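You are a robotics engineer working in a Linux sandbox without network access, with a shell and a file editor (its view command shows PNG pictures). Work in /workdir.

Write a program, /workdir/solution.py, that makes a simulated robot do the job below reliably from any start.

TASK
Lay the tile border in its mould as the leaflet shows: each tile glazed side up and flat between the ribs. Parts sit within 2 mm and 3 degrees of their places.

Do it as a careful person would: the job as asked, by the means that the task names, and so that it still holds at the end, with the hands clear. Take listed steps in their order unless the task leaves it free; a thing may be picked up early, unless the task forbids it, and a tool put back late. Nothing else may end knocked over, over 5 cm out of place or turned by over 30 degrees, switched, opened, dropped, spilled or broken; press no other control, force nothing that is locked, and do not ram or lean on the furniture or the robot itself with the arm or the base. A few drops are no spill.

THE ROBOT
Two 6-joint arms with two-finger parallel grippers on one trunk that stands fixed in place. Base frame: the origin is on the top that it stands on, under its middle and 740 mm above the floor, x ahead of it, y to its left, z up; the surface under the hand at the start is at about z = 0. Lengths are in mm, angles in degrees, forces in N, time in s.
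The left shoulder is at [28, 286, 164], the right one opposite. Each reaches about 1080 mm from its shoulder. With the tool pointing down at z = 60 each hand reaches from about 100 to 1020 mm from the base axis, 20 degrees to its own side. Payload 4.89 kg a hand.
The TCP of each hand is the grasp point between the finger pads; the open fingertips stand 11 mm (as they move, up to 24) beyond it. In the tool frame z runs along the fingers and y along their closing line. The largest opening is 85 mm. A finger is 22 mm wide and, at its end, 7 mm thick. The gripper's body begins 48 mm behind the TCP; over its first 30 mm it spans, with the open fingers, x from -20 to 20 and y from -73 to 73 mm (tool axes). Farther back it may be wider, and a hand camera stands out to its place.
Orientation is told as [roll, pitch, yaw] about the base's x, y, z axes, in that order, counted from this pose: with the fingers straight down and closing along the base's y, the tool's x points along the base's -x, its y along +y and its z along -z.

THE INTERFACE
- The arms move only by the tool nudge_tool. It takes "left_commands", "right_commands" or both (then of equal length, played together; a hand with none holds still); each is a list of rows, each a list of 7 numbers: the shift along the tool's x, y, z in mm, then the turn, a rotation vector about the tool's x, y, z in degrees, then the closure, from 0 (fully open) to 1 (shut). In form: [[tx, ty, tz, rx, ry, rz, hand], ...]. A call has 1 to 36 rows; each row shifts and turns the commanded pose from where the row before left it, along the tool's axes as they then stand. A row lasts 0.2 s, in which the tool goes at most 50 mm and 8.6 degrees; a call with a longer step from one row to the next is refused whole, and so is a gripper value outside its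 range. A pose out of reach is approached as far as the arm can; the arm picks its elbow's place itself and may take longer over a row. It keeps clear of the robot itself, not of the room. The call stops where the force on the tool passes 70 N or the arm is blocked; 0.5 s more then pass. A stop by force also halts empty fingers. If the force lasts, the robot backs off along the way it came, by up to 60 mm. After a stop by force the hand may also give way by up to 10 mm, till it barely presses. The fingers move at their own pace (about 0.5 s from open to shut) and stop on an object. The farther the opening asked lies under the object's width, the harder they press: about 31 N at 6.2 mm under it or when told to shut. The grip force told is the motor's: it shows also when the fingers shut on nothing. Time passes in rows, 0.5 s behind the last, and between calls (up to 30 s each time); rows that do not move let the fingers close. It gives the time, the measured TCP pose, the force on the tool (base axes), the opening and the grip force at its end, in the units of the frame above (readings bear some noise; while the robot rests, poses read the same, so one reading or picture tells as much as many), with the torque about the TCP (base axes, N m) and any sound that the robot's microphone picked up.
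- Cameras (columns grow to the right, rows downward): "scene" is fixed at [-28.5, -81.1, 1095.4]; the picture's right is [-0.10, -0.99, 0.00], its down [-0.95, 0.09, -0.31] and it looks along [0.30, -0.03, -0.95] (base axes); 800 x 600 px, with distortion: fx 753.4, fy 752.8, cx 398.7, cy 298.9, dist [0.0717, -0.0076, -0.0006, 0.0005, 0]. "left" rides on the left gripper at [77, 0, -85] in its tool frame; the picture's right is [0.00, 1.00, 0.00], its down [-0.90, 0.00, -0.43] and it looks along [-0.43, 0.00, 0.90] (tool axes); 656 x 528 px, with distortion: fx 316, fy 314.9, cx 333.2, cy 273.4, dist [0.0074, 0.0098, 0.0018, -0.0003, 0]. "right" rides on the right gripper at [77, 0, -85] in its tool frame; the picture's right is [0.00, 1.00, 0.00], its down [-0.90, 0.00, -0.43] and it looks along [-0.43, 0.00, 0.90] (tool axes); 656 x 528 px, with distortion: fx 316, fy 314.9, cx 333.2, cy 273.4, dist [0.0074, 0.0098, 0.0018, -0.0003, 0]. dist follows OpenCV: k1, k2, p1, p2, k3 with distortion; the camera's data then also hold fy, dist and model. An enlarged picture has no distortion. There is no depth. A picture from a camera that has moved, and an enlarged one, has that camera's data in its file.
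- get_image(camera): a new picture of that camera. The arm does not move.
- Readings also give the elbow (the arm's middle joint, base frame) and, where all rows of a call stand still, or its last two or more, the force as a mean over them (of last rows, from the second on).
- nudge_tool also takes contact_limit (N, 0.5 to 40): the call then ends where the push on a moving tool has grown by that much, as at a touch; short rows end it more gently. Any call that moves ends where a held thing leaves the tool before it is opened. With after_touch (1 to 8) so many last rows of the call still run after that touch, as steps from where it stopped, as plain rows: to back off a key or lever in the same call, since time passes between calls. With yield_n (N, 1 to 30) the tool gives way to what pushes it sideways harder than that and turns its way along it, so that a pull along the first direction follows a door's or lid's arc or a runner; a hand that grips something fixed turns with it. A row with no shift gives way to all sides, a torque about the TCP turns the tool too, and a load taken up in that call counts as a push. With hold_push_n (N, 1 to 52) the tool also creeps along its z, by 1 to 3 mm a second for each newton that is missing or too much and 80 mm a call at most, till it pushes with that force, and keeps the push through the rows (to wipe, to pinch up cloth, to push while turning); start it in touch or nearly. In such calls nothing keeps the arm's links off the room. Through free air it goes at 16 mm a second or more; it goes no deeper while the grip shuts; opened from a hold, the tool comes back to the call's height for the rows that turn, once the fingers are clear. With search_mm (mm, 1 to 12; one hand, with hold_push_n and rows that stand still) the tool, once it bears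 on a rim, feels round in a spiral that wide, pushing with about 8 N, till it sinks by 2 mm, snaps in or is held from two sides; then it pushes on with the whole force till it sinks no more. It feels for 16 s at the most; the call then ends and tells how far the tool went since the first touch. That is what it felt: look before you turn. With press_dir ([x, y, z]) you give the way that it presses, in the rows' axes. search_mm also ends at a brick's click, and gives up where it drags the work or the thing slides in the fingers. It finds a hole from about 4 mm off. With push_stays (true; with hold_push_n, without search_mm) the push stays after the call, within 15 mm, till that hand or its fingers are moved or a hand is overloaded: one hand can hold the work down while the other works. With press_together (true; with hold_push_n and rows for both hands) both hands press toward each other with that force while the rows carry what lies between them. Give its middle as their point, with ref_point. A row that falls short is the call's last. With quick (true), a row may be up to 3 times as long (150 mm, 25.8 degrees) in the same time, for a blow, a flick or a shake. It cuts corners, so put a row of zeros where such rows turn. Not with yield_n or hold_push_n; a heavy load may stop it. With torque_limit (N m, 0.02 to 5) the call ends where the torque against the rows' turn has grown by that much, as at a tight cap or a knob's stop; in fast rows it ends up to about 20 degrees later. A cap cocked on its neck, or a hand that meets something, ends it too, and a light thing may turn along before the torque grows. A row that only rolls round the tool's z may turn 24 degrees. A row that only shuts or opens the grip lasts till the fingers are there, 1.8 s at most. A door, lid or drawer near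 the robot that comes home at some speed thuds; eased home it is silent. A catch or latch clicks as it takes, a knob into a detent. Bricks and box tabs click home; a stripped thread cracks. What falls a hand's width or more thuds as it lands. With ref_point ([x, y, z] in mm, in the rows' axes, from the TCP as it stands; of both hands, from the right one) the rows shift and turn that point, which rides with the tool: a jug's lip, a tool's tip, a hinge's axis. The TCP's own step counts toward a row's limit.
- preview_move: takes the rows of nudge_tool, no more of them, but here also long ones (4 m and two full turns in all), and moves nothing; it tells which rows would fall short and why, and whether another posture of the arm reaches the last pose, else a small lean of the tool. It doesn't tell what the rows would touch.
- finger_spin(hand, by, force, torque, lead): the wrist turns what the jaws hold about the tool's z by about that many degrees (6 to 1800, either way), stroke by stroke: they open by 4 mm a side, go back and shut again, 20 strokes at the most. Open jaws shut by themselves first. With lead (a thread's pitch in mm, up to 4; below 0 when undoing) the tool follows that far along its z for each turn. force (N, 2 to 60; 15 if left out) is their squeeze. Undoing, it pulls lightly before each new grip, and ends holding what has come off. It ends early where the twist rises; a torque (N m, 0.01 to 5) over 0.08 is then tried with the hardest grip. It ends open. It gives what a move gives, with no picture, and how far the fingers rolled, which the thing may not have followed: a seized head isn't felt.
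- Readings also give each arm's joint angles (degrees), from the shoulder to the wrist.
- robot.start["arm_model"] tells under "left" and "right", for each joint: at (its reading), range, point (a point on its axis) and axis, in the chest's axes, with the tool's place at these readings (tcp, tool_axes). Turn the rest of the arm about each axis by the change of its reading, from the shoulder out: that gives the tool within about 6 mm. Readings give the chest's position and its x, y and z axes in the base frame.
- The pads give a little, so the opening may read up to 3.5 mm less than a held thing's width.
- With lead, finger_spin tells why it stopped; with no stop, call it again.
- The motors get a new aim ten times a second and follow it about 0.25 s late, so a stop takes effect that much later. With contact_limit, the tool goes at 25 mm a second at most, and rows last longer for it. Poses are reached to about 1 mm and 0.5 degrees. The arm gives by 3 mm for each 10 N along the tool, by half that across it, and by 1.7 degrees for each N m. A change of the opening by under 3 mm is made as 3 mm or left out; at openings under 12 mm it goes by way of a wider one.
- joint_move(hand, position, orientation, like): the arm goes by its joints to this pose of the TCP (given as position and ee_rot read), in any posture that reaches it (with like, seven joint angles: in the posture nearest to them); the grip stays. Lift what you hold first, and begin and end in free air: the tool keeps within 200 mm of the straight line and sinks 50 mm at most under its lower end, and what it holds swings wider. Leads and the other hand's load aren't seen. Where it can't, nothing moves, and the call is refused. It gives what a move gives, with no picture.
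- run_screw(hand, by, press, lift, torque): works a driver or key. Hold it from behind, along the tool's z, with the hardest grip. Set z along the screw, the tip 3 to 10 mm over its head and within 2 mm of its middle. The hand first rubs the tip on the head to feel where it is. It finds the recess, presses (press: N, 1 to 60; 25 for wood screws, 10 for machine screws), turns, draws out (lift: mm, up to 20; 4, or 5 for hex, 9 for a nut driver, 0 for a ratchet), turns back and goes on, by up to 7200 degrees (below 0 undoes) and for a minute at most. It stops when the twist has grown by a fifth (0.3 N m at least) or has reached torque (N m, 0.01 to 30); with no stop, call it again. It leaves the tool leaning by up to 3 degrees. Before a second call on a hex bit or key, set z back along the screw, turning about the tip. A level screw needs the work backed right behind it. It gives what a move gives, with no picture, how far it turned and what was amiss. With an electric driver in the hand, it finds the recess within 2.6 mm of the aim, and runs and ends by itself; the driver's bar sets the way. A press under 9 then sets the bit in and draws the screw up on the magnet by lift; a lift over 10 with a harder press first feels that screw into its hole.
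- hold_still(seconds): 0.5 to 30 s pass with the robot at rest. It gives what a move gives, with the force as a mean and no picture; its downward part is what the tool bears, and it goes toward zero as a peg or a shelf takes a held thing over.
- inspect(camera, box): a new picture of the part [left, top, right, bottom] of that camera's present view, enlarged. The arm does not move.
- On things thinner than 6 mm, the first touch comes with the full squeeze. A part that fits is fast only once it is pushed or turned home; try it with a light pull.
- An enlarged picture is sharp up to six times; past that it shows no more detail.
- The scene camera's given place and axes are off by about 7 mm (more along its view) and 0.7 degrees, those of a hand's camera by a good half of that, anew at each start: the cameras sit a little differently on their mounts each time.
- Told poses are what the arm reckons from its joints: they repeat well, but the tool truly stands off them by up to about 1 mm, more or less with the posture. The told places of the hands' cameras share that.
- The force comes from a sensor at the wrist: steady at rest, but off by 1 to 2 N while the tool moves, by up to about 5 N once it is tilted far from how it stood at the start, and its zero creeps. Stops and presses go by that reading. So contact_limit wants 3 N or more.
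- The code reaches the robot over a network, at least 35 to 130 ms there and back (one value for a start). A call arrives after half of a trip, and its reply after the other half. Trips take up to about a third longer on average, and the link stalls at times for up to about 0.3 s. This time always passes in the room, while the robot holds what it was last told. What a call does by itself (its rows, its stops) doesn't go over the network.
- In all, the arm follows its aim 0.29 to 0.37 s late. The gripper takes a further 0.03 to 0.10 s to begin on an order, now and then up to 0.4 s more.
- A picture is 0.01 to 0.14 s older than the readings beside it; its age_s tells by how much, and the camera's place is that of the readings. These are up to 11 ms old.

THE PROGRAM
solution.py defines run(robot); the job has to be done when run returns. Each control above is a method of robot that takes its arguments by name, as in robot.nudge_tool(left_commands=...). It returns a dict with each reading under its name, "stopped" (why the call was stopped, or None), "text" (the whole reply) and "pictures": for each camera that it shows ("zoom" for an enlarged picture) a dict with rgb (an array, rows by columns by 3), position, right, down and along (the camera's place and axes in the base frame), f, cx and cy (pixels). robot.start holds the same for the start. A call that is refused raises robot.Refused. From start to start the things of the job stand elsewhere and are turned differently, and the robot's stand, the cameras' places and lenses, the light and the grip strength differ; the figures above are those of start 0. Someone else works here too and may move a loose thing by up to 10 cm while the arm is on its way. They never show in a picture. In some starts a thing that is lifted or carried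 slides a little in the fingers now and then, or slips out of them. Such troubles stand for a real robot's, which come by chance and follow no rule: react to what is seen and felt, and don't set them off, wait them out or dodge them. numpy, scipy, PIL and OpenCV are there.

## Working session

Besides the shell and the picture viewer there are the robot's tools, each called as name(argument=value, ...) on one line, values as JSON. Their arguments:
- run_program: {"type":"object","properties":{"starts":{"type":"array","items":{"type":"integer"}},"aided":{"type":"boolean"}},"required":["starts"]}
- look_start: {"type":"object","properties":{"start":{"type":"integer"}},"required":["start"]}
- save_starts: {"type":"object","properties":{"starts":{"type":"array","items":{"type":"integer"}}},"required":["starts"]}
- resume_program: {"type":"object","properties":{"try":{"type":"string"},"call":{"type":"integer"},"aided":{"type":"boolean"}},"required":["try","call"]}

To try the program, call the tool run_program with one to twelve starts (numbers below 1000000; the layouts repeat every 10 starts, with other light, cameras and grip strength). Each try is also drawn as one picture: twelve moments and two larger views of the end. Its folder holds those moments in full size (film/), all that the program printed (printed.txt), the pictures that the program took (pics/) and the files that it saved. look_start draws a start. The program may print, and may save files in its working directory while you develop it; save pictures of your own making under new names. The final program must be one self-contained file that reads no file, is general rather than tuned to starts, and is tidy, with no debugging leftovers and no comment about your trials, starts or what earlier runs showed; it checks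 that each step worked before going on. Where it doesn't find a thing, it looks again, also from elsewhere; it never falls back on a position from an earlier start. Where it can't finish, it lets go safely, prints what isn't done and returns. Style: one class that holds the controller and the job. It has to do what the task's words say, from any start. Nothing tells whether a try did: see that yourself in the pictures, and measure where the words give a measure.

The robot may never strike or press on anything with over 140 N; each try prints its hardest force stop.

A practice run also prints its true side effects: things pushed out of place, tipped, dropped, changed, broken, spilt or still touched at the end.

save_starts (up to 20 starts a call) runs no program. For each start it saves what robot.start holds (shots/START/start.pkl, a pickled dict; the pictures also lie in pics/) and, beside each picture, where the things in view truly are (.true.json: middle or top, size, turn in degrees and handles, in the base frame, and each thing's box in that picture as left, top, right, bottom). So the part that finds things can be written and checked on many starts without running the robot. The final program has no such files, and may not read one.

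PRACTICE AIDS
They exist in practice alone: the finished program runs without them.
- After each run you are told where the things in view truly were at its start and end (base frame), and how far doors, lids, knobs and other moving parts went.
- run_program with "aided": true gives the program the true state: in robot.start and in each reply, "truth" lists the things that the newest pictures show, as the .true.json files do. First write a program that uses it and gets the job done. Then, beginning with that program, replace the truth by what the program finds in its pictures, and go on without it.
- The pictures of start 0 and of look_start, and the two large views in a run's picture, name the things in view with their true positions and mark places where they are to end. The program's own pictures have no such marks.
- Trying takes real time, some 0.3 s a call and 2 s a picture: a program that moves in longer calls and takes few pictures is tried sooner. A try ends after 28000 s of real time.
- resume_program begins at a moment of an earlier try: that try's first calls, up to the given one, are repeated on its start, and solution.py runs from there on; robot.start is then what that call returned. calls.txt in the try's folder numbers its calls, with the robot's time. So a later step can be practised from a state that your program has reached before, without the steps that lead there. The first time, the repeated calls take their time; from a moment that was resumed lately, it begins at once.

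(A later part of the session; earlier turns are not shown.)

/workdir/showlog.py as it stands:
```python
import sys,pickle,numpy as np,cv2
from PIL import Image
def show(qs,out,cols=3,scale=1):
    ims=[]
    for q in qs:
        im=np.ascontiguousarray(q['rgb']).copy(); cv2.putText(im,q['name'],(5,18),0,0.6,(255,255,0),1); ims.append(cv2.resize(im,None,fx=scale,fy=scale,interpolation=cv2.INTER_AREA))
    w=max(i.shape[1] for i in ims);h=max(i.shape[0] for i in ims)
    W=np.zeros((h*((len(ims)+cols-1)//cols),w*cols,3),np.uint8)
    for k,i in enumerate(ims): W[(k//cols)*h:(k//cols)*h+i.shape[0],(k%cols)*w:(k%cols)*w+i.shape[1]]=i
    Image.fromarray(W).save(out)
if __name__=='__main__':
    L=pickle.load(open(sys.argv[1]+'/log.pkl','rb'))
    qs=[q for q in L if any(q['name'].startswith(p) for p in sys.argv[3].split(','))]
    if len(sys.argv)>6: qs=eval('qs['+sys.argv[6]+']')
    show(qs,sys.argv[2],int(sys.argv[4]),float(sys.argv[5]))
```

```bash
cd /workdir && sed -n '840,$p' final.py
```

```text
        spans = (np.arange(middle - share * distance, middle + share * distance, 3.0) for middle, share in zip(point, (0.6, 0.7)))
        grid = np.stack(np.meshgrid(*spans, [FLOOR + 4]), -1)[:, :, 0]
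        beyond = self.off_mat(grid)
        for stances in stance_lists:
            if len(views) > 1 and self.missing():
                bar = (np.where(beyond < 10, 0.8, np.inf) if stances is FACE_DOWN
                       else np.select([beyond < 25, beyond < 70], [0.7, 0.95], np.inf))
                self.loose += find_tiles(views, self.missing(), grid, bar, self.laid() + self.loose, self.grounds(), stances)

    def outline_mat(self):
        """The mat reaches a little beyond the mould and the kit that lie on it."""
        axes = turn(yaw=self.mould[3])
        points = np.vstack([corners(box) for box in [self.plate()] + self.loose]) @ axes
        self.mat = Record(centre=axes @ (points.min(0) + points.max(0)) / 2 * (1 - UP), axes=axes,
                          size=np.r_[np.ptp(points, axis=0)[:2] + 24, 2 * MAT])

    def search(self, point=None):
        """Look for the missing tiles: first about a point, then farther and farther around the mould."""
        places = [] if point is None else [(point[:2], 220), (point[:2], 300)]
        places += [(self.mould[:2] + offset, 300) for offset in ([0, 0], [0, 230], [0, -230], [110, 150], [110, -150],
                                                                 [40, 350], [40, -350])]
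        for place, distance in places:
            if len(self.missing()) > (0 if point is None else self.lost) and self.in_time():
                self.scan(self.hands_by_nearness(place)[0], place, distance, FALLEN, FACE_DOWN)
        self.lost = len(self.missing())

    def free_spots(self, tile):
        """Places on the mat to set a tile down, the roomy and near ones first."""
        grid = itertools.product(*(np.arange(-half, half, 8) for half in self.mat.size[:2] / 2 - 38), [MAT + THICKNESS / 2])
        spots = self.mat.centre + np.array(list(grid)) @ self.mat.axes.T
        room = clearance(spots, self.obstacles(tile))
        merit = np.minimum(room, 52) - 0.06 * np.linalg.norm(spots - tile.centre, axis=1)
        merit -= sum(np.maximum(285 - np.linalg.norm(spots[:, :2] - hand.base[:2], axis=1), 0) for hand in self.hands)
        chosen = []
        for spot in spots[np.argsort(-merit)]:
            if len(chosen) < 6 and all(apart(spot, other) > 25 for other in chosen):
                chosen.append(spot)
        return chosen

    # ------------------------------------------------------------ planning grips

    def has_room(self, pose, grip, obstacles, ground):
        """Whether the hand can come in open, along its fingers, and shut at this pose."""
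        wide = hand_outline(grip.opening)
        local = np.vstack([hand_outline(grip.width), hand_outline((grip.width + grip.opening) / 2)]
                          + [wide - back * UP for back in (0, 8, 16, 30)])
        points = pose[:3] + local @ tool_axes(pose).T
        return points[:, 2].min() > ground + 1.2 and clearance(points, obstacles).min() > 1.0

    def grip_pose(self, tile, grip):
        return pose_of(tile.centre + tile.axes @ grip.offset, tile.axes @ grip.axes)

    def strain(self, hand, pose):
        """How awkward a pose is: the wrist near the arm's base or far off the mat, the camera turned far round."""
        wrist = backed(pose, WRIST_LENGTH)[:3]
        return (3 * max(WRIST_NEAREST + 8 - apart(wrist, hand.base), 0) + 3 * max(self.off_mat(wrist) - 95, 0)
                + 0.04 * abs(pose[5] - 70) + 0.5 * max(abs(pose[5]) - 115, 0))

    def grips(self, hand, tile):
        """The grips for which there is room, each as deep as it can be. A square one can lay the tile."""
        obstacles = [box for box in self.obstacles(tile) if apart(box.centre, tile.centre) < 300]
        ground = min(MAT, corners(tile)[:, 2].min() + 0.5)
        grips = []
        for axis, sign in itertools.product((1, 0), (1, -1)):
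            closing, width = sign * tile.axes[:, axis], tile.size[axis]
            if abs(closing[2]) > 0.7:
                continue
            plumb = closing * closing[2] - UP
            plumb /= np.linalg.norm(plumb)
            ways = [Rotation.from_rotvec(lean * closing, degrees=True).apply(plumb) for lean in (15, -15, 25, -25, 35, -35, 50, -50)]
            for way in ways + ([] if tilt(tile) < 3 else [plumb]) + ([-tile.axes[:, 2]] if tilt(tile) < 55 else []):
                axes = np.stack([np.cross(closing, way), closing, way], 1)
                aligned = way @ tile.axes[:, 2] < -0.9999
                for depth, aside, play in itertools.product((3, 2, 1, 0, -1, -2), (0, 6, -6), (17, 9)):
                    grip = Record(axes=tile.axes.T @ axes, width=width, opening=width + play, depth=depth,
                                  offset=tile.axes.T @ axes @ [aside, 0, depth - tip_reach(width)],
                                  square=aligned and width == LENGTH and aside == 0 and depth >= 0)
                    pose = self.grip_pose(tile, grip)
                    if self.has_room(pose, grip, obstacles, ground):
                        grip.cost = (self.strain(hand, pose) + 0.3 * np.degrees(np.arccos(min(-way[2], 1))) + 3 * (3 - depth)
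                                     + abs(aside) + 3 * (play < 17) + 4 * (width < LENGTH) - 40 * grip.square)
                        grips.append(grip)
                        break
        return sorted(grips, key=lambda grip: grip.cost)

    def can_work_at(self, hand, pose):
        """Whether the hand reaches a pose from above with something to spare, its wrist staying near the mat."""
        inward = hand.base[:2] - pose[:2]
        spare = pose + np.r_[7 * inward / np.linalg.norm(inward), -4, 0, 0, 0]
        wrist = backed(pose, WRIST_LENGTH)[:3]
        return (apart(wrist, hand.base) > WRIST_NEAREST - 15 and self.off_mat(wrist) < 105
                and self.reachable(hand, self.way_to(hand, backed(pose, STANDOFF)) + [pose, spare]))

    def laying_yaw(self, hand, cell):
        """The yaw at which the hand reaches a cell, best with its camera over the empty cells, or None."""
        for yaw in (wrap(self.mould[3] + 180), wrap(self.mould[3])):
            if self.can_work_at(hand, upright(self.in_cell(cell).centre, LAID_TOP + 14, yaw)):
                return yaw
        return None

    def landing(self, hand, tile, grip, stance=0):
        """The pose at which a tile in this grip can be set down, and how it then rests, or None.

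        The stance is its tilt at rest: 0 for glazed side up, 90 for on its side, 180 for face down.
        A tile that is being turned may be let go somewhat short of that, and then falls the rest of the way.
        """
        slacks = (0,) if abs(tilt(tile) - stance) < 45 else (0, 5, -5, 10, -10) if stance else (0, 20, -20, 40, -40)
        obstacles, now, options = self.obstacles(tile), self.grip_pose(tile, grip), []
        for spot, angle, slack in itertools.product(self.free_spots(tile), {stance, wrap(-stance)}, slacks):
            resting, tipped = Rotation.from_rotvec(np.outer([angle, angle + slack], grip.axes[:, 1]), degrees=True).as_matrix()
            if (tipped @ grip.axes)[2, 2] > -0.6:
                continue
            for twist in (0, 45, -45, 90, -90):
                about = turn(yaw=wrap(now[5] + twist) - pose_of(spot, tipped @ grip.axes)[5])
                rest, held = (Record(centre=np.r_[spot[:2], MAT + abs(axes[2]) @ tile.size / 2], axes=about @ axes,
                                     size=tile.size, glaze=tile.glaze) for axes in (resting, tipped))
                pose = self.grip_pose(held, grip)
                if clearance(corners(rest), obstacles).min() > 4 and self.has_room(pose, grip, obstacles, MAT - 3):
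                    cost = self.strain(hand, pose) + 0.3 * (len(options) + abs(slack)) + 0.03 * abs(twist)
                    options.append((cost, pose, rest))
        options.sort(key=lambda option: option[0])
        return next(((pose, rest) for _, pose, rest in options[:8] if self.can_work_at(hand, pose)), None)

    # ------------------------------------------------------------ handling tiles

    def refind(self, tile, point=None):
        """Give up what was known of a tile's place and look for it."""
        self.forget(tile)
        self.search(tile.centre if point is None else point)

    def let_go(self, hand, opening):
        self.set_jaws(hand, opening)
        hand.holding = False

    def pick(self, hand, tile, grip):
        """Check a tile from close by and grip it. Give where its middle is in the tool's frame, or None."""
        if not self.go(hand, backed(self.grip_pose(tile, grip), STANDOFF), grip.opening):
            return None
        view = self.look(hand, CLOSE_UP)
        same = [corners(other) for other in self.laid() if other.glaze == tile.glaze]
        colour = view.glaze[tile.glaze] * np.where(cover(view, same) & ~cover(view, [corners(tile)]), 0.3, 1).astype(np.float32)
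        fit = fit_tile([view], [colour], tile, (8, 8, 0, 0, 0, 10))
        moved = apart(fit.centre, tile.centre)
        if fit.edge < 0.33 or fit.score < 0.55 or moved > 7.5:
            self.refind(tile)
            return None
        tile.centre, tile.axes = fit.centre, fit.axes
        if moved > 4:
            return None
        pose = self.grip_pose(tile, grip)
        self.move(hand, [backed(pose, 30)])
        self.ease_in(hand, pose, 8)
        if np.linalg.norm((self.pose(hand) - pose)[:3]) < 2.5:
            self.set_jaws(hand, grip.width - 9)
            hand.holding = abs(self.gap(hand) - grip.width) < 3
            if hand.holding:
                self.forget(tile)
                now = self.pose(hand)
                return (tile.centre - now[:3]) @ tool_axes(now) * [1, 0, 1]
            self.let_go(hand, grip.opening)
        self.move(hand, [backed(hand.aim, STANDOFF)])
        self.refind(tile)
        return None

    def carry(self, hand, tile, grip, goal, over):
        """Carry the held tile low, just clear of all else, to above a goal; look for it if it slips out."""
        level = max([CARRY_LEVEL] + [corners(other)[:, 2].max() + 7 for other in self.loose])
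        start, swing = hand.aim, np.interp(tilt(tile), [5, 10, 90], [0, 6, 15])
        lifted = at_height(start, start[2] + max(level - corners(tile)[:, 2].min(), 15) + swing)
        above = at_height(goal, goal[2] + level - over + swing * (over < FLOOR))
        self.move(hand, [lifted] + self.way_to(Record(aim=lifted, base=hand.base), above, 0), step=30)
        if hand.at_limit:
            self.go(hand, above)
        if self.gap(hand) > grip.width - 4:
            return True
        hand.holding = False
        here = self.pose(hand)[:2]
        self.search(here + (start[:2] - here) * min(1, 45 / max(apart(start, here), 1)))
        return False

    def set_down(self, hand, tile, grip, pose, rest):
        if self.carry(hand, tile, grip, pose, MAT):
            self.feel(hand, [at_height(pose, pose[2] - 12)])
            self.let_go(hand, grip.opening)
            self.move(hand, [backed(hand.aim, STANDOFF)])
            self.loose.append(rest)

    def shift(self, tile):
        """Move a tile to a free spot, a quarter turn nearer to glazed side up if it can be; tell whether it was tried."""
        quarters = round(tilt(tile) / 90)
        for stance, hand in itertools.product([0, 90, 180][max(quarters - 1, 0):quarters + 1], self.hands_by_nearness(tile.centre)):
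            self.use(hand)
            for grip in self.grips(hand, tile)[:20 + 16 * quarters]:
                landing = self.can_work_at(hand, self.grip_pose(tile, grip)) and self.landing(hand, tile, grip, stance)
                if landing:
                    if self.pick(hand, tile, grip) is not None:
                        self.set_down(hand, tile, grip, *landing)
                    return True
        return False

    def track_mould(self, view, held=()):
        """Bring the mould's pose up to date from a near view; tell whether it is still about there."""
        sight = view.sight & ~cover(view, [corners(tile) for tile in self.laid() + self.loose + list(held)], 2)
        fit = fit_mould(view, self.mould, self.cuts, sight, (4, 2, 1.2), [0.5, 0.5, 3, 3])
        if fit.matched.sum() >= 6 and fit.share > 0.5:
            self.mould = np.r_[fit.mould[:2], FLOOR, fit.mould[3]]
        sighted, self.just_sighted = self.just_sighted, False
        return fit.seen.sum() < 10 or fit.share > (0.25 if sighted else 0.55)

    def see_held(self, hand, view, tile, offset):
        """The held tile as the view shows it, or None if it doesn't sit squarely in the jaws any more."""
        axes = tool_axes(view.pose)
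        held = Record(centre=view.pose[:3] + axes @ offset, axes=axes @ DOWN, size=tile.size, glaze=tile.glaze)
        whole = Record(**{**vars(view), 'sight': view.frame, 'slopes': {}})
        fit = fit_tile([whole], [view.glaze[tile.glaze] * view.sight], held, (8, 8, 8, 0, 0, 0))
        forward, sideways, down = (fit.centre - held.centre) @ axes
        # The depth is poorly seen, so a shift forward counts as the slide down that would look the same.
        slide = down + forward * (offset[2] - CAMERA[2]) / CAMERA[0]
        if fit.edge < 0.35 or fit.colour < 0.2 or not -4.5 < slide < 9:
            return None
        if fit.colour > 0.75 and abs(sideways) < 2:
            hand.jaw_offsets.append(sideways)
        held.centre = held.centre + axes @ [0, np.median(hand.jaw_offsets or [0]), max(slide, 0)]
        return held

    def lay(self, hand, tile, grip, cell, yaw):
        """Take a tile with a square grip and put it into its cell."""
        offset = self.pick(hand, tile, grip)
        if offset is None:
            return
        home = self.in_cell(cell)
        if not self.carry(hand, tile, grip, upright(home.centre, home.centre[2] + offset[2], yaw), FLOOR):
            return
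        view = self.look(hand)
        held = self.see_held(hand, view, tile, offset)
        in_place = held is None or self.track_mould(view, [held])
        if held is None or not in_place:
            self.set_down(hand, tile, grip, *(self.landing(hand, tile, grip) or (self.grip_pose(tile, grip), tile)))
            if not in_place:
                self.refind_mould(hand)
            return
        home = self.in_cell(cell)
        pose = upright(view.pose[:3] + home.centre - held.centre, home.centre[2] + offset[2],
                       yaw + wrap(self.mould[3] - yaw, 180))
        self.ease_in(hand, backed(pose, -2), 16, 13)
        self.let_go(hand, LENGTH + 8)
        self.seat(hand, cell, home, pose[5])

    def refind_mould(self, hand):
        mould = self.sight_mould(hand)
        if mould is not None:
            self.mould, self.just_sighted = mould, True

    def seat(self, hand, cell, tile, yaw):
        """Press a tile home, sliding it there from where it lies and rubbing it in if it rests on a rib."""
        self.forget(tile)
        home, top = self.in_cell(cell), corners(tile)[:, 2].max()
        over = upright(tile.centre, top + tip_reach(PRESS_OPENING) + 8,
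                       yaw + wrap(heading(tile) - self.mould[3], 90 if cell.size[0] == LENGTH else 180))
        self.move(hand, self.way_to(hand, over, over[2] if apart(hand.aim, over) < 5 else TRAVEL_HEIGHT))
        self.set_jaws(hand, PRESS_OPENING)
        height = self.touch(hand, at_height(over, LAID_TOP + tip_reach(PRESS_OPENING) - 5))
        for radius in (3, 5):
            if height is None or not LAID_TOP + 1.3 < height < top + RIB_HEIGHT + 2:
                break
            middle = upright(home.centre, hand.aim[2], yaw)
            rub = [middle + np.r_[turn(yaw=yaw + angle)[:, 0] * radius, 0, 0, 0] for angle in (0, 180, 90, 270, 45, 225, 135, 315)]
            self.move(hand, [middle] + rub + [middle] * 3, step=3.5, hold_push_n=5)
            height = self.pose(hand)[2] - tip_reach(PRESS_OPENING)
        self.move(hand, [backed(hand.aim, 10)])
        self.go(hand, upright(home.centre, TRAVEL_HEIGHT, yaw), 66)
        cell.laid = height is not None and abs(height - LAID_TOP) < 1.3 and glaze_share(self.look(hand, CLOSE_UP), home) > 0.5
        if not cell.laid:
            self.search(home.centre)

    def try_cell(self, cell, attempt):
        """One step toward filling a cell: clear it, lay its tile, or bring that to where it can be laid from."""
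        home = self.in_cell(cell)
        strays = [tile for tile in self.loose
                  if kind(tile) != kind(cell) and tile.centre[2] > FLOOR and apart(tile.centre, home.centre) < 70]
        if strays and attempt < 4 and self.shift(strays[0]):
            return
        # A tile that is in the way on the mould goes first, then the one that is easiest to reach.
        tiles = sorted((tile for tile in self.loose if kind(tile) == kind(cell)),
                       key=lambda tile: (clearance(corners(tile), [self.plate()]).min() > 10 and tile.centre[2] < FLOOR,
                                         -min(apart(tile.centre, hand.base) for hand in self.hands)))
        tile = tiles[attempt // 6 % len(tiles)]
        off = apart(tile.centre, home.centre)
        nearly_in = off < 6 and tile.centre[2] < LAID_TOP and abs(wrap(heading(tile) - self.mould[3], 90)) < 8 and tilt(tile) < 14
        for hand in self.hands_by_nearness(tile.centre):
            self.use(hand)
            yaw = self.laying_yaw(hand, cell)
            if yaw is None:
                continue
            if nearly_in and attempt % 4 < 3:
                return self.seat(hand, cell, tile, yaw)
            for grip in self.grips(hand, tile):
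                if grip.square and self.can_work_at(hand, self.grip_pose(tile, grip)):
                    return self.lay(hand, tile, grip, cell, yaw)
            if self.shift(tile):
                return
            if off < 45 and tilt(tile) < 45:
                return self.seat(hand, cell, tile, yaw)
        self.refind(tile)

    def fill(self, cell):
        for attempt in range(10):
            if cell.laid or not self.in_time():
                return
            if kind(cell) not in map(kind, self.loose):
                self.search()
            if kind(cell) not in map(kind, self.loose):
                return
            self.try_cell(cell, attempt)

    def check_border(self):
        """Look at the whole border; a cell that doesn't show its tile counts as empty again."""
        views = self.look_around(self.active, self.mould, 260)
        for cell in self.cells:
            if cell.laid and views:
                cell.laid = max(glaze_share(view, self.in_cell(cell)) for view in views) > 0.5

    # ------------------------------------------------------------ the whole job

    def prepare(self):
        """Learn the mould, the pattern and the kit; give what stands in the way, if anything."""
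        for hand in self.hands:
            self.move(hand, self.way_to(hand, upright([400, hand.side * 330], 330, 0), 340))
        for hand in self.hands:
            for attempt in range(3):
                mould = self.sight_mould(hand) if attempt or self.mould is None else self.mould
                if mould is not None and self.calibrate_hand(hand, mould):
                    break
            else:
                return 'the mould was not found'
        if not self.read_leaflet():
            return 'the leaflet could not be read'
        for hand in self.hands:
            self.scan(hand, self.mould[:2] + [15, hand.side * 215], 330, FLAT)
        self.outline_mat()
        self.search()
        return None

    def work(self):
        trouble = self.prepare()
        if trouble:
            return trouble
        for _ in range(3):
            for cell in self.cells:
                self.fill(cell)
            self.check_border()
            if all(cell.laid for cell in self.cells):
                return None
        return 'some tiles could not be laid'

    def finish(self, trouble):
        """Set down what is still held, take the hands away and tell what isn't done."""
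        for hand in self.hands:
            if hand.holding:
                self.feel(hand, [at_height(hand.aim, MAT + 15)])
                self.let_go(hand, self.gap(hand) + 10)
        if self.active:
            self.park(self.active)
        if trouble:
            print('Not done:', trouble)
        for cell in self.cells:
            if not cell.laid:
                print(f'Not laid: the {cell.glaze or "unknown"} tile at u = {cell.u:.0f} mm, v = {cell.v:.0f} mm')


def run(robot):
    layer = TileLayer(robot)
    try:
        trouble = layer.work()
    except robot.Refused as refusal:
        trouble = f'a call was refused ({refusal})'
    layer.finish(trouble)
```

```bash
cd /workdir && cat dev/suffix.py && grep -v '^   mv' runs/012_start4/trace.txt | awk '{print}' | sed -n 1,400p | cut -c1-220 | grep -n -E 'see_held|refind|pick|search' | head -100
```

```text
# ======== dev only
import pickle, time, traceback
np.set_printoptions(precision=1, suppress=True, linewidth=200)
_LOG = []; _OUT = []; _TRUTH = [None]
def say(*a): _OUT.append(' '.join(str(x) for x in a))
def _t(t): return f"{t.glaze}{int(t.size[0])} {t.centre} yaw {heading(t):.1f} tilt {tilt(t):.1f}" + (f" e{t.edge:.2f} c{t.colour:.2f}" if hasattr(t,'edge') else '')
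def _s(x):
    if isinstance(x, Record):
        if hasattr(x, 'side'): return x.name
        if hasattr(x, 'centre') and hasattr(x,'glaze'): return _t(x)
        if hasattr(x, 'u'): return f'cell({x.glaze},{x.u},{x.v})'
        if hasattr(x, 'square'): return f'grip(w{x.width} d{x.depth} op{x.opening} sq{x.square})'
        if hasattr(x, 'share'): return f'fit({x.mould} {x.share:.2f} n{x.seen.sum()})'
        return 'rec'
    if x is FLAT or x is FALLEN or x is FACE_DOWN: return ''
    if isinstance(x, (list, tuple)): return '[' + ', '.join(_s(y) for y in x) + ']'
    if isinstance(x, np.ndarray) and x.size > 12: return 'arr'
    if isinstance(x, float): return f'{x:.2f}'
    return str(x)
def _trace(name, before=True):
    f = getattr(TileLayer, name)
    def g(self, *a, **k):
        if before: say('>', name, *[_s(x) for x in a], 't', self.reading['time_s'])
        r = f(self, *a, **k)
        if r is not None or not before: say('<', name, _s(r))
        return r
    setattr(TileLayer, name, g)
for _n in 'try_cell pick lay seat shift set_down refind refind_mould scan calibrate_hand sight_mould read_leaflet check_border'.split(): _trace(_n)
for _n in 'touch carry see_held'.split(): _trace(_n, False)
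_move = TileLayer.move
def _m(self, hand, way, opening=None, step=40, **o):
    r = _move(self, hand, way, opening, step, **o); L = self.reading
    say('   mv', hand.name[0], way[-1], 'err', self.pose(hand) - way[-1], 'op', self.gap(hand), 'F', L[hand.name + '_contact_force'], list(o.values()) or '', (L['stopped'] or '')[30:75])
    return r
TileLayer.move = _m
_mv = make_view
def make_view(picture, pose, opening, hand, arms):
    _LOG.append(dict(arms=arms, truth=_TRUTH[0], picture=dict(picture), pose=pose.copy(), opening=opening, hand=Record(**{k: (v.copy() if hasattr(v, 'copy') else v) for k, v in vars(hand).items()}), line=len(_OUT)))
    say('   pic', len(_LOG) - 1); v = _mv(picture, pose, opening, hand, arms); v.index = len(_LOG) - 1
    return v
_ft = find_tiles
_FINDS = []
def find_tiles(views, *a):
    t = time.time(); _FINDS.append(pickle.dumps(([v.index for v in views], a))); r = _ft(views, *a)
    say('   find', len(_FINDS) - 1, 'down' * (a[-1] is FACE_DOWN), [(g, int(w)) for g, w in a[0]], f'{time.time()-t:.1f}s'); [say('      ', _t(x)) for x in r]
    if _TRUTH[0] and a[-1] is FALLEN:
        for t in _TRUTH[0]:
            if any(t['name'] == ('square ' if w > 30 else 'narrow ') + g + ' tile' for g, w in a[0]) and all(np.linalg.norm(k.centre - t['centre']) > 3 for k in a[3]): say('       TRUE', {k: v for k, v in t.items() if k not in ('box', 'size', 'handles')})
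    return r
_fit = fit_tile
def fit_tile(views, colours, guess, *a):
    r = _fit(views, colours, guess, *a)
    if len(views) == 1: say('   fit', _t(r), 'd', r.centre - guess.centre)
    return r
_fm = fit_mould
def fit_mould(view, mould, cuts, sight, reaches, st):
    r = _fm(view, mould, cuts, sight, reaches, st)
    if reaches[0] < 9: say('   mould', _s(r), 'd', r.mould - mould)
    return r
_cal = calibrate
def calibrate(*a):
    r = _cal(*a); say('   cal', len(a[0]), _s(r)); return r
_gs = glaze_share
def glaze_share(v, t):
    r = _gs(v, t)
    if r < 0.9: say('   share', t.glaze, round(r, 2))
    return r
class _Proxy:
    def __init__(self, robot): self._r = robot; self.n = 0; self.start = robot.start; self.Refused = robot.Refused
    def __getattr__(self, name):
        f = getattr(self._r, name)
        def g(**k):
            self.n += 1; r = f(**k)
            if 'pictures' in r and r.get('truth'): _TRUTH[0] = r['truth']
            return r
        return g
_STATES = {}
_tc = TileLayer.try_cell
def _tc2(self, cell, attempt):
    _STATES[self.robot.n] = pickle.dumps({k: v for k, v in vars(self).items() if k not in ('robot', 'reading')}); say('# call', self.robot.n)
    return _tc(self, cell, attempt)
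TileLayer.try_cell = _tc2
_run = run
def run(robot):
    t = time.time(); robot = _Proxy(robot)
    try: _run(robot)
    except Exception: print(traceback.format_exc()[-1500:])
    finally:
        open('trace.txt', 'w').write('\n'.join(_OUT)); pickle.dump((_LOG, _FINDS), open('log.pkl', 'wb')); pickle.dump(_STATES, open('states.pkl', 'wb'))
        print('scans', sum(l.startswith('> scan') for l in _OUT), 'seats', sum(l.startswith('> seat') for l in _OUT), 'shifts', sum(l.startswith('> shift') for l in _OUT), 'lost', sum(l.startswith('< carry False') for l in _OUT), 'real', round(time.time() - t), 'cpu', round(time.process_time()))
71:> pick left yellow49 [346.6 286.3  15. ] yaw -1.1 tilt 0.0 e0.69 c0.96 grip(w49.0 d3 op66.0 sqTrue) t 100.8
74:< pick [-0.2  0.  18.5]
78:< see_held yellow49 [272.8 117.6  42. ] yaw 89.0 tilt 0.1
86:> pick right red23 [ 345.6 -223.7   15. ] yaw 48.5 tilt 0.0 e0.68 c0.97 grip(w49.0 d3 op66.0 sqTrue) t 135.6
89:< pick [ 0.2  0.  18.5]
102:> pick right red23 [ 311.8 -204.3   19.5] yaw -112.9 tilt 89.5 e0.61 c0.89 grip(w49.0 d3 op66.0 sqFalse) t 163.2
105:< pick [ 0.  -0.  18.5]
112:> pick right red23 [ 316.7 -226.2   15. ] yaw -112.9 tilt 0.0 grip(w49.0 d3 op58.0 sqTrue) t 189.0
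118:> pick right red23 [ 318.7 -220.9   15. ] yaw -113.8 tilt 0.0 grip(w49.0 d3 op66.0 sqTrue) t 192.0
121:< pick [ 0.2 -0.  18.6]
125:< see_held red23 [270.9  78.3  39.9] yaw 88.8 tilt 0.1
133:> pick left green49 [255.1 200.3  15. ] yaw 49.9 tilt 0.0 e0.60 c0.97 grip(w49.0 d3 op66.0 sqTrue) t 218.7
136:< pick [ 0.1 -0.  17.8]
140:< see_held green49 [270.7  38.7  44.2] yaw 88.7 tilt 0.2
160:> pick right brown23 [ 336.7 -168.6   15. ] yaw 89.5 tilt 0.0 e0.64 c0.91 grip(w49.0 d3 op66.0 sqTrue) t 291.7
163:< pick [-0.2 -0.  17.9]
176:> pick right brown23 [ 326. -154.   15.] yaw 88.7 tilt 0.0 e0.62 c0.93 grip(w49.0 d3 op66.0 sqTrue) t 320.1
179:< pick [-0.6  0.  18.5]
183:< see_held brown23 [269.3   1.3  42.8] yaw 88.7 tilt 0.1
191:> pick right red23 [ 334.7 -278.2   15. ] yaw 88.7 tilt 0.0 e0.66 c0.97 grip(w49.0 d3 op66.0 sqTrue) t 351.7
194:< pick [-0.5 -0.  18.6]
207:> pick right red23 [ 294.8 -147.5   19.4] yaw -91.9 tilt 94.5 e0.56 c0.91 grip(w49.0 d3 op66.0 sqFalse) t 375.9
210:< pick [ 5.6  0.  18.6]
217:> pick right red23 [ 333.9 -170.5   15. ] yaw -91.9 tilt 0.0 grip(w49.0 d3 op66.0 sqTrue) t 401.4
223:> pick right red23 [ 333.7 -166.    15. ] yaw -91.2 tilt 0.0 grip(w49.0 d3 op66.0 sqTrue) t 404.0
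226:< pick [-0.1 -0.  18.1]
230:< see_held red23 [269.5 -26.   43.5] yaw 89.0 tilt 0.0
238:> pick right green23 [ 251.9 -166.9   15. ] yaw -91.4 tilt 0.0 e0.64 c0.94 grip(w49.0 d3 op66.0 sqTrue) t 426.4
241:< pick [ 0.2 -0.  18.8]
254:> pick right green23 [ 260.5 -111.2   27.9] yaw 87.4 tilt 0.2 e0.66 c0.96 grip(w49.0 d3 op66.0 sqTrue) t 449.3
257:< pick [ 0.1 -0.  18. ]
261:< see_held green23 [269.  -51.9  43.7] yaw 88.5 tilt 0.2
270:> pick left black49 [174.3 290.5  15. ] yaw -1.2 tilt 0.0 e0.46 c0.64 grip(w49.0 d2 op66.0 sqFalse) t 484.4
273:< pick [ 6.3 -0.  19.3]
280:> pick left black49 [254.  207.3  15. ] yaw -1.2 tilt 0.0 grip(w49.0 d3 op66.0 sqTrue) t 503.0
283:< pick [-0.5 -0.  18. ]
287:< see_held black49 [226.9 -94.   42.9] yaw 89.2 tilt 0.1
291:> refind_mould left t 523.8
298:> pick left black49 [254.  207.3  15. ] yaw -0.8 tilt 0.0 grip(w49.0 d3 op66.0 sqTrue) t 527.5
301:< pick [-0.   0.  18.8]
305:< see_held None
311:> pick left black49 [254.  207.3  15. ] yaw -0.8 tilt 0.0 grip(w49.0 d3 op66.0 sqTrue) t 549.5
314:< pick [-0.3  0.  18.3]
318:< see_held None
324:> pick left black49 [254.  207.3  15. ] yaw -0.5 tilt 0.0 grip(w49.0 d3 op66.0 sqTrue) t 568.3
327:< pick [-0.4  0.  18.5]
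331:< see_held black49 [269.1 -90.4  40.8] yaw 89.3 tilt 0.2
339:> pick right green23 [ 166.8 -165.2   15. ] yaw 89.0 tilt 0.0 e0.60 c0.82 grip(w49.0 d3 op66.0 sqTrue) t 595.1
342:< pick [-0.   0.  17.7]
346:< see_held green23 [220.  131.   40.7] yaw 88.9 tilt 0.0
354:> pick left brown49 [344.9 206.5  15. ] yaw -0.7 tilt 0.0 e0.62 c0.95 grip(w49.0 d3 op66.0 sqTrue) t 626.5
357:< pick [-0.4 -0.  18.7]
361:< see_held brown49 [220.   92.3  43.8] yaw 89.0 tilt 0.2
369:> pick right red23 [ 250.8 -221.9   15. ] yaw -91.3 tilt 0.0 e0.69 c0.96 grip(w49.0 d3 op66.0 sqTrue) t 654.0
372:< pick [-0.2  0.  18.4]
385:> pick right red23 [ 232.1 -105.7   34.1] yaw -91.5 tilt 14.4 e0.67 c0.77 grip(w49.0 d2 op66.0 sqTrue) t 677.9
388:< pick [-0.  -0.  18.9]
392:< see_held red23 [218.5  53.2  42.5] yaw 88.7 tilt 0.1
400:> pick right black23 [ 166.5 -220.1   15. ] yaw -91.2 tilt 0.0 e0.55 c0.88 grip(w49.0 d3 op66.0 sqFalse) t 714.4
```

```bash
cd /workdir && python -m pyflakes final.py; python -m pycodestyle --max-line-length=130 final.py | head; awk 'length>125 {print FILENAME": "FNR": "length}' final.py
```

```text
final.py: 429: 126
final.py: 467: 127
final.py: 632: 130
final.py: 694: 127
final.py: 805: 132
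final.py: 840: 130
final.py: 909: 133
final.py: 949: 127
final.py: 980: 128
final.py: 1030: 132
final.py: 1106: 131
final.py: 1111: 126
final.py: 1128: 130
python3.13: No module named pyflakes
python3.13: No module named pycodestyle
```

```bash
cd /workdir && grep -v '^   mv' runs/012_start4/trace.txt | sed -n '280,336p' | cut -c1-200; echo ......; grep -v '^   mv' runs/012_start4/trace.txt | awk '/t 8[4-9][0-9]\./{f=1} f' | head -90 | cut -c1-200
```

```text
> pick left black49 [254.  207.3  15. ] yaw -1.2 tilt 0.0 grip(w49.0 d3 op66.0 sqTrue) t 503.0
   pic 62
   fit black49 [254.1 206.7  15. ] yaw -0.8 tilt 0.0 e0.60 c0.94 d [ 0.  -0.5  0. ]
< pick [-0.5 -0.  18. ]
< carry True
   pic 63
   fit black49 [226.8 -93.8  42.6] yaw 89.2 tilt 0.1 e0.56 c0.65 d [-0.1  0.2 -1.1]
< see_held black49 [226.9 -94.   42.9] yaw 89.2 tilt 0.1
   mould fit([203.1  10.1  19.  -90.9] 0.00 n32) d [0. 0. 0. 0.]
> set_down left black49 [254.1 206.7  15. ] yaw -0.8 tilt 0.0 grip(w49.0 d3 op66.0 sqTrue) [254.  207.3  33.2   0.    0.   89.2] black49 [254.  207.3  15. ] yaw -0.8 tilt 0.0 t 515.0
< carry True
> refind_mould left t 523.8
> sight_mould left t 523.8
   pic 64
< sight_mould [244.4  13.7  19.  -91.2]
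# call 370
> try_cell cell(black,104.0,26.0) 2 t 527.5
> lay left black49 [254.  207.3  15. ] yaw -0.8 tilt 0.0 grip(w49.0 d3 op66.0 sqTrue) cell(black,104.0,26.0) 88.84 t 527.5
> pick left black49 [254.  207.3  15. ] yaw -0.8 tilt 0.0 grip(w49.0 d3 op66.0 sqTrue) t 527.5
   pic 65
   fit black49 [253.3 208.4  15. ] yaw -0.8 tilt 0.0 e0.59 c0.93 d [-0.8  1.1  0. ]
< pick [-0.   0.  18.8]
< carry True
   pic 66
   fit black49 [267.4 -86.4  37.7] yaw 89.0 tilt 0.2 e0.35 c0.89 d [-1.   4.6 -5.3]
< see_held None
> set_down left black49 [253.3 208.4  15. ] yaw -0.8 tilt 0.0 grip(w49.0 d3 op66.0 sqTrue) [254.  207.3  33.2   0.    0.   89.2] black49 [254.  207.3  15. ] yaw -0.8 tilt 0.0 t 540.5
< carry True
# call 385
> try_cell cell(black,104.0,26.0) 3 t 549.5
> lay left black49 [254.  207.3  15. ] yaw -0.8 tilt 0.0 grip(w49.0 d3 op66.0 sqTrue) cell(black,104.0,26.0) 88.84 t 549.5
> pick left black49 [254.  207.3  15. ] yaw -0.8 tilt 0.0 grip(w49.0 d3 op66.0 sqTrue) t 549.5
   pic 67
   fit black49 [253.3 207.2  15. ] yaw -0.5 tilt 0.0 e0.59 c0.94 d [-0.8 -0.1  0. ]
< pick [-0.3  0.  18.3]
< carry True
   pic 68
   fit black49 [269.8 -99.1  43.5] yaw 89.0 tilt 0.0 e0.53 c0.87 d [ 1.3 -7.6 -0.6]
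< see_held None
> set_down left black49 [253.3 207.2  15. ] yaw -0.5 tilt 0.0 grip(w49.0 d3 op66.0 sqTrue) [254.  207.3  33.2   0.    0.   89.5] black49 [254.  207.3  15. ] yaw -0.5 tilt 0.0 t 560.0
< carry True
# call 400
> try_cell cell(black,104.0,26.0) 4 t 568.3
> lay left black49 [254.  207.3  15. ] yaw -0.5 tilt 0.0 grip(w49.0 d3 op66.0 sqTrue) cell(black,104.0,26.0) 88.84 t 568.3
> pick left black49 [254.  207.3  15. ] yaw -0.5 tilt 0.0 grip(w49.0 d3 op66.0 sqTrue) t 568.3
   pic 69
   fit black49 [253.9 207.7  15. ] yaw -0.6 tilt 0.0 e0.59 c0.93 d [-0.1  0.4  0. ]
< pick [-0.4  0.  18.5]
< carry True
   pic 70
   fit black49 [269.  -90.3  40.7] yaw 89.3 tilt 0.2 e0.53 c0.69 d [-0.2  0.1 -1.9]
< see_held black49 [269.1 -90.4  40.8] yaw 89.3 tilt 0.2
   mould fit([244.6  13.5  19.  -91.2] 0.70 n33) d [ 0.1 -0.2  0.  -0. ]
> seat left cell(black,104.0,26.0) black49 [268.4 -91.   25. ] yaw -91.2 tilt 0.0 88.81 t 583.5
< touch 31.10
   pic 71
# call 420
......
> scan left [241.2 137.2] 220   t 840.7
   pic 96
   pic 97
   pic 98
   find 9  [('green', 23)] 0.0s
       TRUE {'name': 'narrow green tile', 'centre': [232.0, 180.0, 15.0], 'yaw': 112.0, 'tilt': 180, 'foot_top_z': [9.0, 21.0]}
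   find 10 down [('green', 23)] 3.9s
       green23 [232.4 179.3  15. ] yaw -68.5 tilt 180.0 e0.48 c0.91
< carry False
# call 614
> try_cell cell(green,13.0,-26.0) 2 t 850.5
> shift green23 [232.4 179.3  15. ] yaw -68.5 tilt 180.0 e0.48 c0.91 t 850.5
> pick left green23 [232.4 179.3  15. ] yaw -68.5 tilt 180.0 e0.48 c0.91 grip(w49.0 d2 op66.0 sqFalse) t 850.5
   pic 99
   fit green23 [233.7 179.   15. ] yaw -72.7 tilt 180.0 e0.32 c0.48 d [ 1.3 -0.3  0. ]
> refind green23 [232.4 179.3  15. ] yaw -68.5 tilt 180.0 e0.48 c0.91 t 863.1
> scan left [232.4 179.3] 220   t 863.1
   pic 100
   pic 101
   pic 102
   find 11  [('green', 23)] 0.0s
       TRUE {'name': 'narrow green tile', 'centre': [232.0, 180.0, 15.0], 'yaw': 112.0, 'tilt': 180, 'foot_top_z': [9.0, 21.0]}
   find 12 down [('green', 23)] 3.2s
       green23 [232.1 179.3  15. ] yaw -67.9 tilt 180.0 e0.50 c0.93
< shift True
# call 636
> try_cell cell(green,13.0,-26.0) 3 t 873.5
> shift green23 [232.1 179.3  15. ] yaw -67.9 tilt 180.0 e0.50 c0.93 t 873.5
> pick left green23 [232.1 179.3  15. ] yaw -67.9 tilt 180.0 e0.50 c0.93 grip(w49.0 d2 op66.0 sqFalse) t 873.5
   pic 103
   fit green23 [233.2 178.7  15. ] yaw -72.4 tilt 180.0 e0.33 c0.49 d [ 1.1 -0.6  0. ]
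> refind green23 [232.1 179.3  15. ] yaw -67.9 tilt 180.0 e0.50 c0.93 t 885.3
> scan left [232.1 179.3] 220   t 885.3
   pic 104
   pic 105
   pic 106
   find 13  [('green', 23)] 0.0s
       TRUE {'name': 'narrow green tile', 'centre': [232.0, 180.0, 15.0], 'yaw': 112.0, 'tilt': 180, 'foot_top_z': [9.0, 21.0]}
   find 14 down [('green', 23)] 3.2s
       green23 [232.1 179.5  15. ] yaw -68.0 tilt 180.0 e0.48 c0.93
< shift True
# call 658
> try_cell cell(green,13.0,-26.0) 4 t 896.2
> shift green23 [232.1 179.5  15. ] yaw -68.0 tilt 180.0 e0.48 c0.93 t 896.2
> pick left green23 [232.1 179.5  15. ] yaw -68.0 tilt 180.0 e0.48 c0.93 grip(w49.0 d2 op66.0 sqFalse) t 896.2
   pic 107
   fit green23 [232.4 178.9  15. ] yaw -72.4 tilt 180.0 e0.34 c0.48 d [ 0.3 -0.6  0. ]
< pick [ 6.5  0.  19.5]
> set_down left green23 [232.4 178.9  15. ] yaw -72.4 tilt 180.0 e0.48 c0.93 grip(w49.0 d2 op66.0 sqFalse) [261.  223.7  30.7  -0.   45.   67. ] green23 [254.  207.3  20.5] yaw -113.0 tilt 90.0 t 914.
< carry True
< shift True
# call 679
> try_cell cell(green,13.0,-26.0) 5 t 924.1
> shift green23 [254.  207.3  20.5] yaw -113.0 tilt 90.0 t 924.1
> pick left green23 [254.  207.3  20.5] yaw -113.0 tilt 90.0 grip(w49.0 d3 op66.0 sqFalse) t 924.1
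   pic 108
   fit green23 [253.3 208.4  20.5] yaw -112.8 tilt 90.0 e0.50 c0.77 d [-0.8  1.2  0. ]
< pick [-0.1  0.  19. ]
> set_down left green23 [253.3 208.4  20.5] yaw -112.8 tilt 90.0 grip(w49.0 d3 op66.0 sqFalse) [259.5 220.1  32.7   0.   50.   67. ] green23 [254.  207.3  15. ] yaw -113.0 tilt 0.0 t 933.2
< carry True
< shift True
# call 692
> try_cell cell(green,13.0,-26.0) 6 t 941.4
> lay left green23 [254.  207.3  15. ] yaw -113.0 tilt 0.0 grip(w49.0 d3 op66.0 sqTrue) cell(green,13.0,-26.0) 88.84 t 941.4
> pick left green23 [254.  207.3  15. ] yaw -113.0 tilt 0.0 grip(w49.0 d3 op66.0 sqTrue) t 941.4
   pic 109
   fit green23 [256.4 213.4  15. ] yaw -113.1 tilt 0.0 e0.55 c0.93 d [2.4 6.1 0. ]
# call 696
> try_cell cell(green,13.0,-26.0) 7 t 944.4
> lay left green23 [256.4 213.4  15. ] yaw -113.1 tilt 0.0 grip(w49.0 d3 op66.0 sqTrue) cell(green,13.0,-26.0) 88.84 t 944.4
> pick left green23 [256.4 213.4  15. ] yaw -113.1 tilt 0.0 grip(w49.0 d3 op66.0 sqTrue) t 944.4
   pic 110
   fit green23 [256.5 213.3  15. ] yaw -113.3 tilt 0.0 e0.55 c0.93 d [ 0.1 -0.1  0. ]
< pick [ 0.2  0.  18.4]
< carry True
   pic 111
   fit green23 [217.    2.   42.1] yaw 88.7 tilt 0.2 e0.52 c0.90 d [-0.3  1.2 -1.8]
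< see_held green23 [217.1   0.8  43.8] yaw 88.7 tilt 0.2
   mould fit([244.5  13.7  19.  -91.2] 1.00 n25) d [ 0.3  0.1 -0.  -0. ]
> seat left cell(green,13.0,-26.0) green23 [218.2   1.2  25. ] yaw -91.2 tilt 0.0 88.84 t 959.6
< touch 30.90
   pic 112
# call 716
> try_cell cell(yellow,52.0,-26.0) 0 t 967.4
> shift yellow49 [261.6 288.   15. ] yaw 88.8 tilt 0.0 e0.71 c0.95 t 967.4
> pick left yellow49 [261.6 288.   15. ] yaw 88.8 tilt 0.0 e0.71 c0.95 grip(w49.0 d3 op66.0 sqFalse) t 967.4
   pic 113
   fit yellow49 [260.4 287.2  15. ] yaw 89.1 tilt 0.0 e0.62 c1.00 d [-1.1 -0.9  0. ]
< pick [ 5.6  0.  18.3]
> set_down left yellow49 [260.4 287.2  15. ] yaw 89.1 tilt 0.0 e0.71 c0.95 grip(w49.0 d3 op66.0 sqFalse) [303.4 271.3  34.1  -0.  -15.   88.8] yellow49 [303.4 270.2  15. ] yaw 88.8 tilt 0.0 t 977.9
```

```bash
cd /workdir && cat dev/pics.py dev/chaos.py
```

```text
from ld import *
L,FN=load(sys.argv[1])
ids=eval('np.r_['+sys.argv[2]+']')
showlog.show([draw(vw(L[i]),name=str(i)) for i in ids],'my/a.png',int(sys.argv[3]) if len(sys.argv)>3 else 3,float(sys.argv[4]) if len(sys.argv)>4 else 0.8)

# ======== dev only: induced troubles
import os
_C = Record(rng=None, count={}, cell=None, mode=None)
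_P = dict(edge=0.6, tumble=0.15, offset=0.04, mould=0.03)
TIME_LIMIT = 1900.0
_tc3 = TileLayer.try_cell
def _tc4(self, cell, attempt):
    if _C.rng is None: _C.rng = np.random.default_rng(int(abs(self.mould[0] * 1e4)) % 100000)
    _C.cell = (cell.u, cell.v); _C.mode = None
    if _C.count.get(_C.cell, 0) < 1 and self.reading['time_s'] < 1200:
        x = _C.rng.random()
        for name, p in _P.items():
            if x < p: _C.mode = name; break
            x -= p
    if _C.mode == 'edge' and cell.size[0] > 30: _C.mode = None
    if _C.mode == 'mould':
        a = _C.rng.uniform(0, 6.28); d = np.r_[_C.rng.uniform(8, 50) * np.array([np.cos(a), np.sin(a)]), 0, _C.rng.uniform(-6, 6)]
        _used(f'mould {self.mould} + {d}'); self.mould = self.mould + d
    return _tc3(self, cell, attempt)
TileLayer.try_cell = _tc4
def _used(what):
    _C.count[_C.cell] = _C.count.get(_C.cell, 0) + 1; _C.mode = None; say('!!! CHAOS', what)
_m2 = TileLayer.move
def _m3(self, hand, way, opening=None, step=40, **o):
    if step == 30 and hand.holding and _C.mode in ('drop', 'tumble', 'edge'):
        shut = hand.opening; a, b = way[0], way[-1]
        fs = np.linspace(0, 1, 200); inside = clearance((a + (b - a) * fs[:, None])[:, :3] * (1 - UP) + 15 * UP, [self.plate()]) < 0
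        if apart(a, b) > 70 and abs(a[3:5]).max() < 3 and (_C.mode != 'edge' or inside.any() and not inside[0]):
            if _C.mode != 'tumble':
                f = _C.rng.uniform(0.3, 1.0) if _C.mode == 'drop' else min(1, fs[inside.argmax()] + _C.rng.uniform(8, 24) / apart(a, b)); p = a + (b - a) * f; _used(f'drop at {p}')
                rows = self.rows(hand, [a, p], 30, 8); n = len(rows)
                hand.aim = p; hand.opening = shut + 20
                rows += self.rows(hand, [a + (b - a) * min(1, f + 45 / apart(a, b))], 25, 8)
                self.reading = self.robot.nudge_tool(**{hand.name + '_commands': rows[:36]}); hand.aim = self.pose(hand)
            else:
                p = a.copy(); p[2] += 5; p[:2] = a[:2] + (b - a)[:2] * 0.15; ang = _C.rng.uniform(55, 68); _used(f'tumble at {p} {ang}')
                q = p.copy(); q[4] = ang; q[:3] += 18 * (tool_axes(p)[:, 2] - tool_axes(q)[:, 2]) + 8 * UP
                _m2(self, hand, [a, p, q]); _m2(self, hand, [hand.aim], shut + 20); _m2(self, hand, [at_height(hand.aim, 90), at_height(p, 100)])
            _m2(self, hand, [at_height(hand.aim, hand.aim[2] + 15)]); _m2(self, hand, [hand.aim], shut)
            return False
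    return _m2(self, hand, way, opening, step, **o)
TileLayer.move = _m3
_sh = TileLayer.see_held
def _sh2(self, hand, view, tile, offset):
    r = _sh(self, hand, view, tile, offset)
    if r is not None and _C.mode == 'offset':
        a = _C.rng.uniform(0, 6.28); d = _C.rng.uniform(2.5, 5) * np.array([np.cos(a), np.sin(a), 0]); _used(f'offset {-d}'); r.centre = r.centre + d
    return r
TileLayer.see_held = _sh2
```

```bash
cd /workdir/dev && cat ld.py && python pics.py 012_start4 63,66,68,70,99,107 3 0.9; ls -la ../my/a.png my/a.png 2>/dev/null
```

```text
import sys, pickle, time; sys.path.insert(0,'.')
import numpy as np, cv2
import final as F
from final import *
import showlog
np.set_printoptions(precision=2, suppress=True, linewidth=200)
def load(run):
    import glob
    p=glob.glob(f'runs/{run}*')[0]
    return pickle.load(open(p+'/log.pkl','rb'))
def vw(q): return make_view(q['picture'],q['pose'],q['opening'],q['hand'],q.get('arms',np.array([[0,0,5000.]])))
def draw(v,tiles=(),name='',crop=None,mould=None,cuts=ALL_CUTS,at=None,mask=False):
    im=np.ascontiguousarray((255*(v.rgb/255).clip(0,1)**0.7).astype(np.uint8))
    if mask: im[~v.sight]//=2
    for t in tiles:
        P=project(v,corners(t))
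        for i in range(8):
            for b in (1,2,4):
                if i<i^b and (i|i^b)&1: cv2.line(im,tuple((P[i]*8).astype(int)),tuple((P[i^b]*8).astype(int)),(0,255,255) if i&1 else (255,0,255),1,cv2.LINE_AA,3)
    if mould is not None:
        for p in rib_outline(v,mould,rib_spots(cuts))[0]: cv2.circle(im,tuple((p*8).astype(int)),8,(255,0,0),-1,cv2.LINE_AA,3)
    if crop: 
        c=project(v,tiles[0].centre if at is None else np.array(at,float)); im=cv2.getRectSubPix(im,(crop,crop),(float(c[0]),float(c[1])))
    return dict(rgb=im,name=name)
-rw-r--r-- 1 agent agent 1398298 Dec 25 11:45 ../my/a.pngTraceback (most recent call last):
  File "/workdir/dev/pics.py", line 2, in <module>
    L,FN=load(sys.argv[1])
         ~~~~^^^^^^^^^^^^^
  File "/workdir/dev/ld.py", line 9, in load
    p=glob.glob(f'runs/{run}*')[0]
      ~~~~~~~~~~~~~~~~~~~~~~~~~^^^
IndexError: list index out of range
```

```bash
cd /workdir && python dev/pics.py 012_start4 63,66,68,70,99,107 3 0.9; ls -la my/a.png
```

```text
-rw-r--r-- 1 agent agent 1567312 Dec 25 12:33 my/a.png
```

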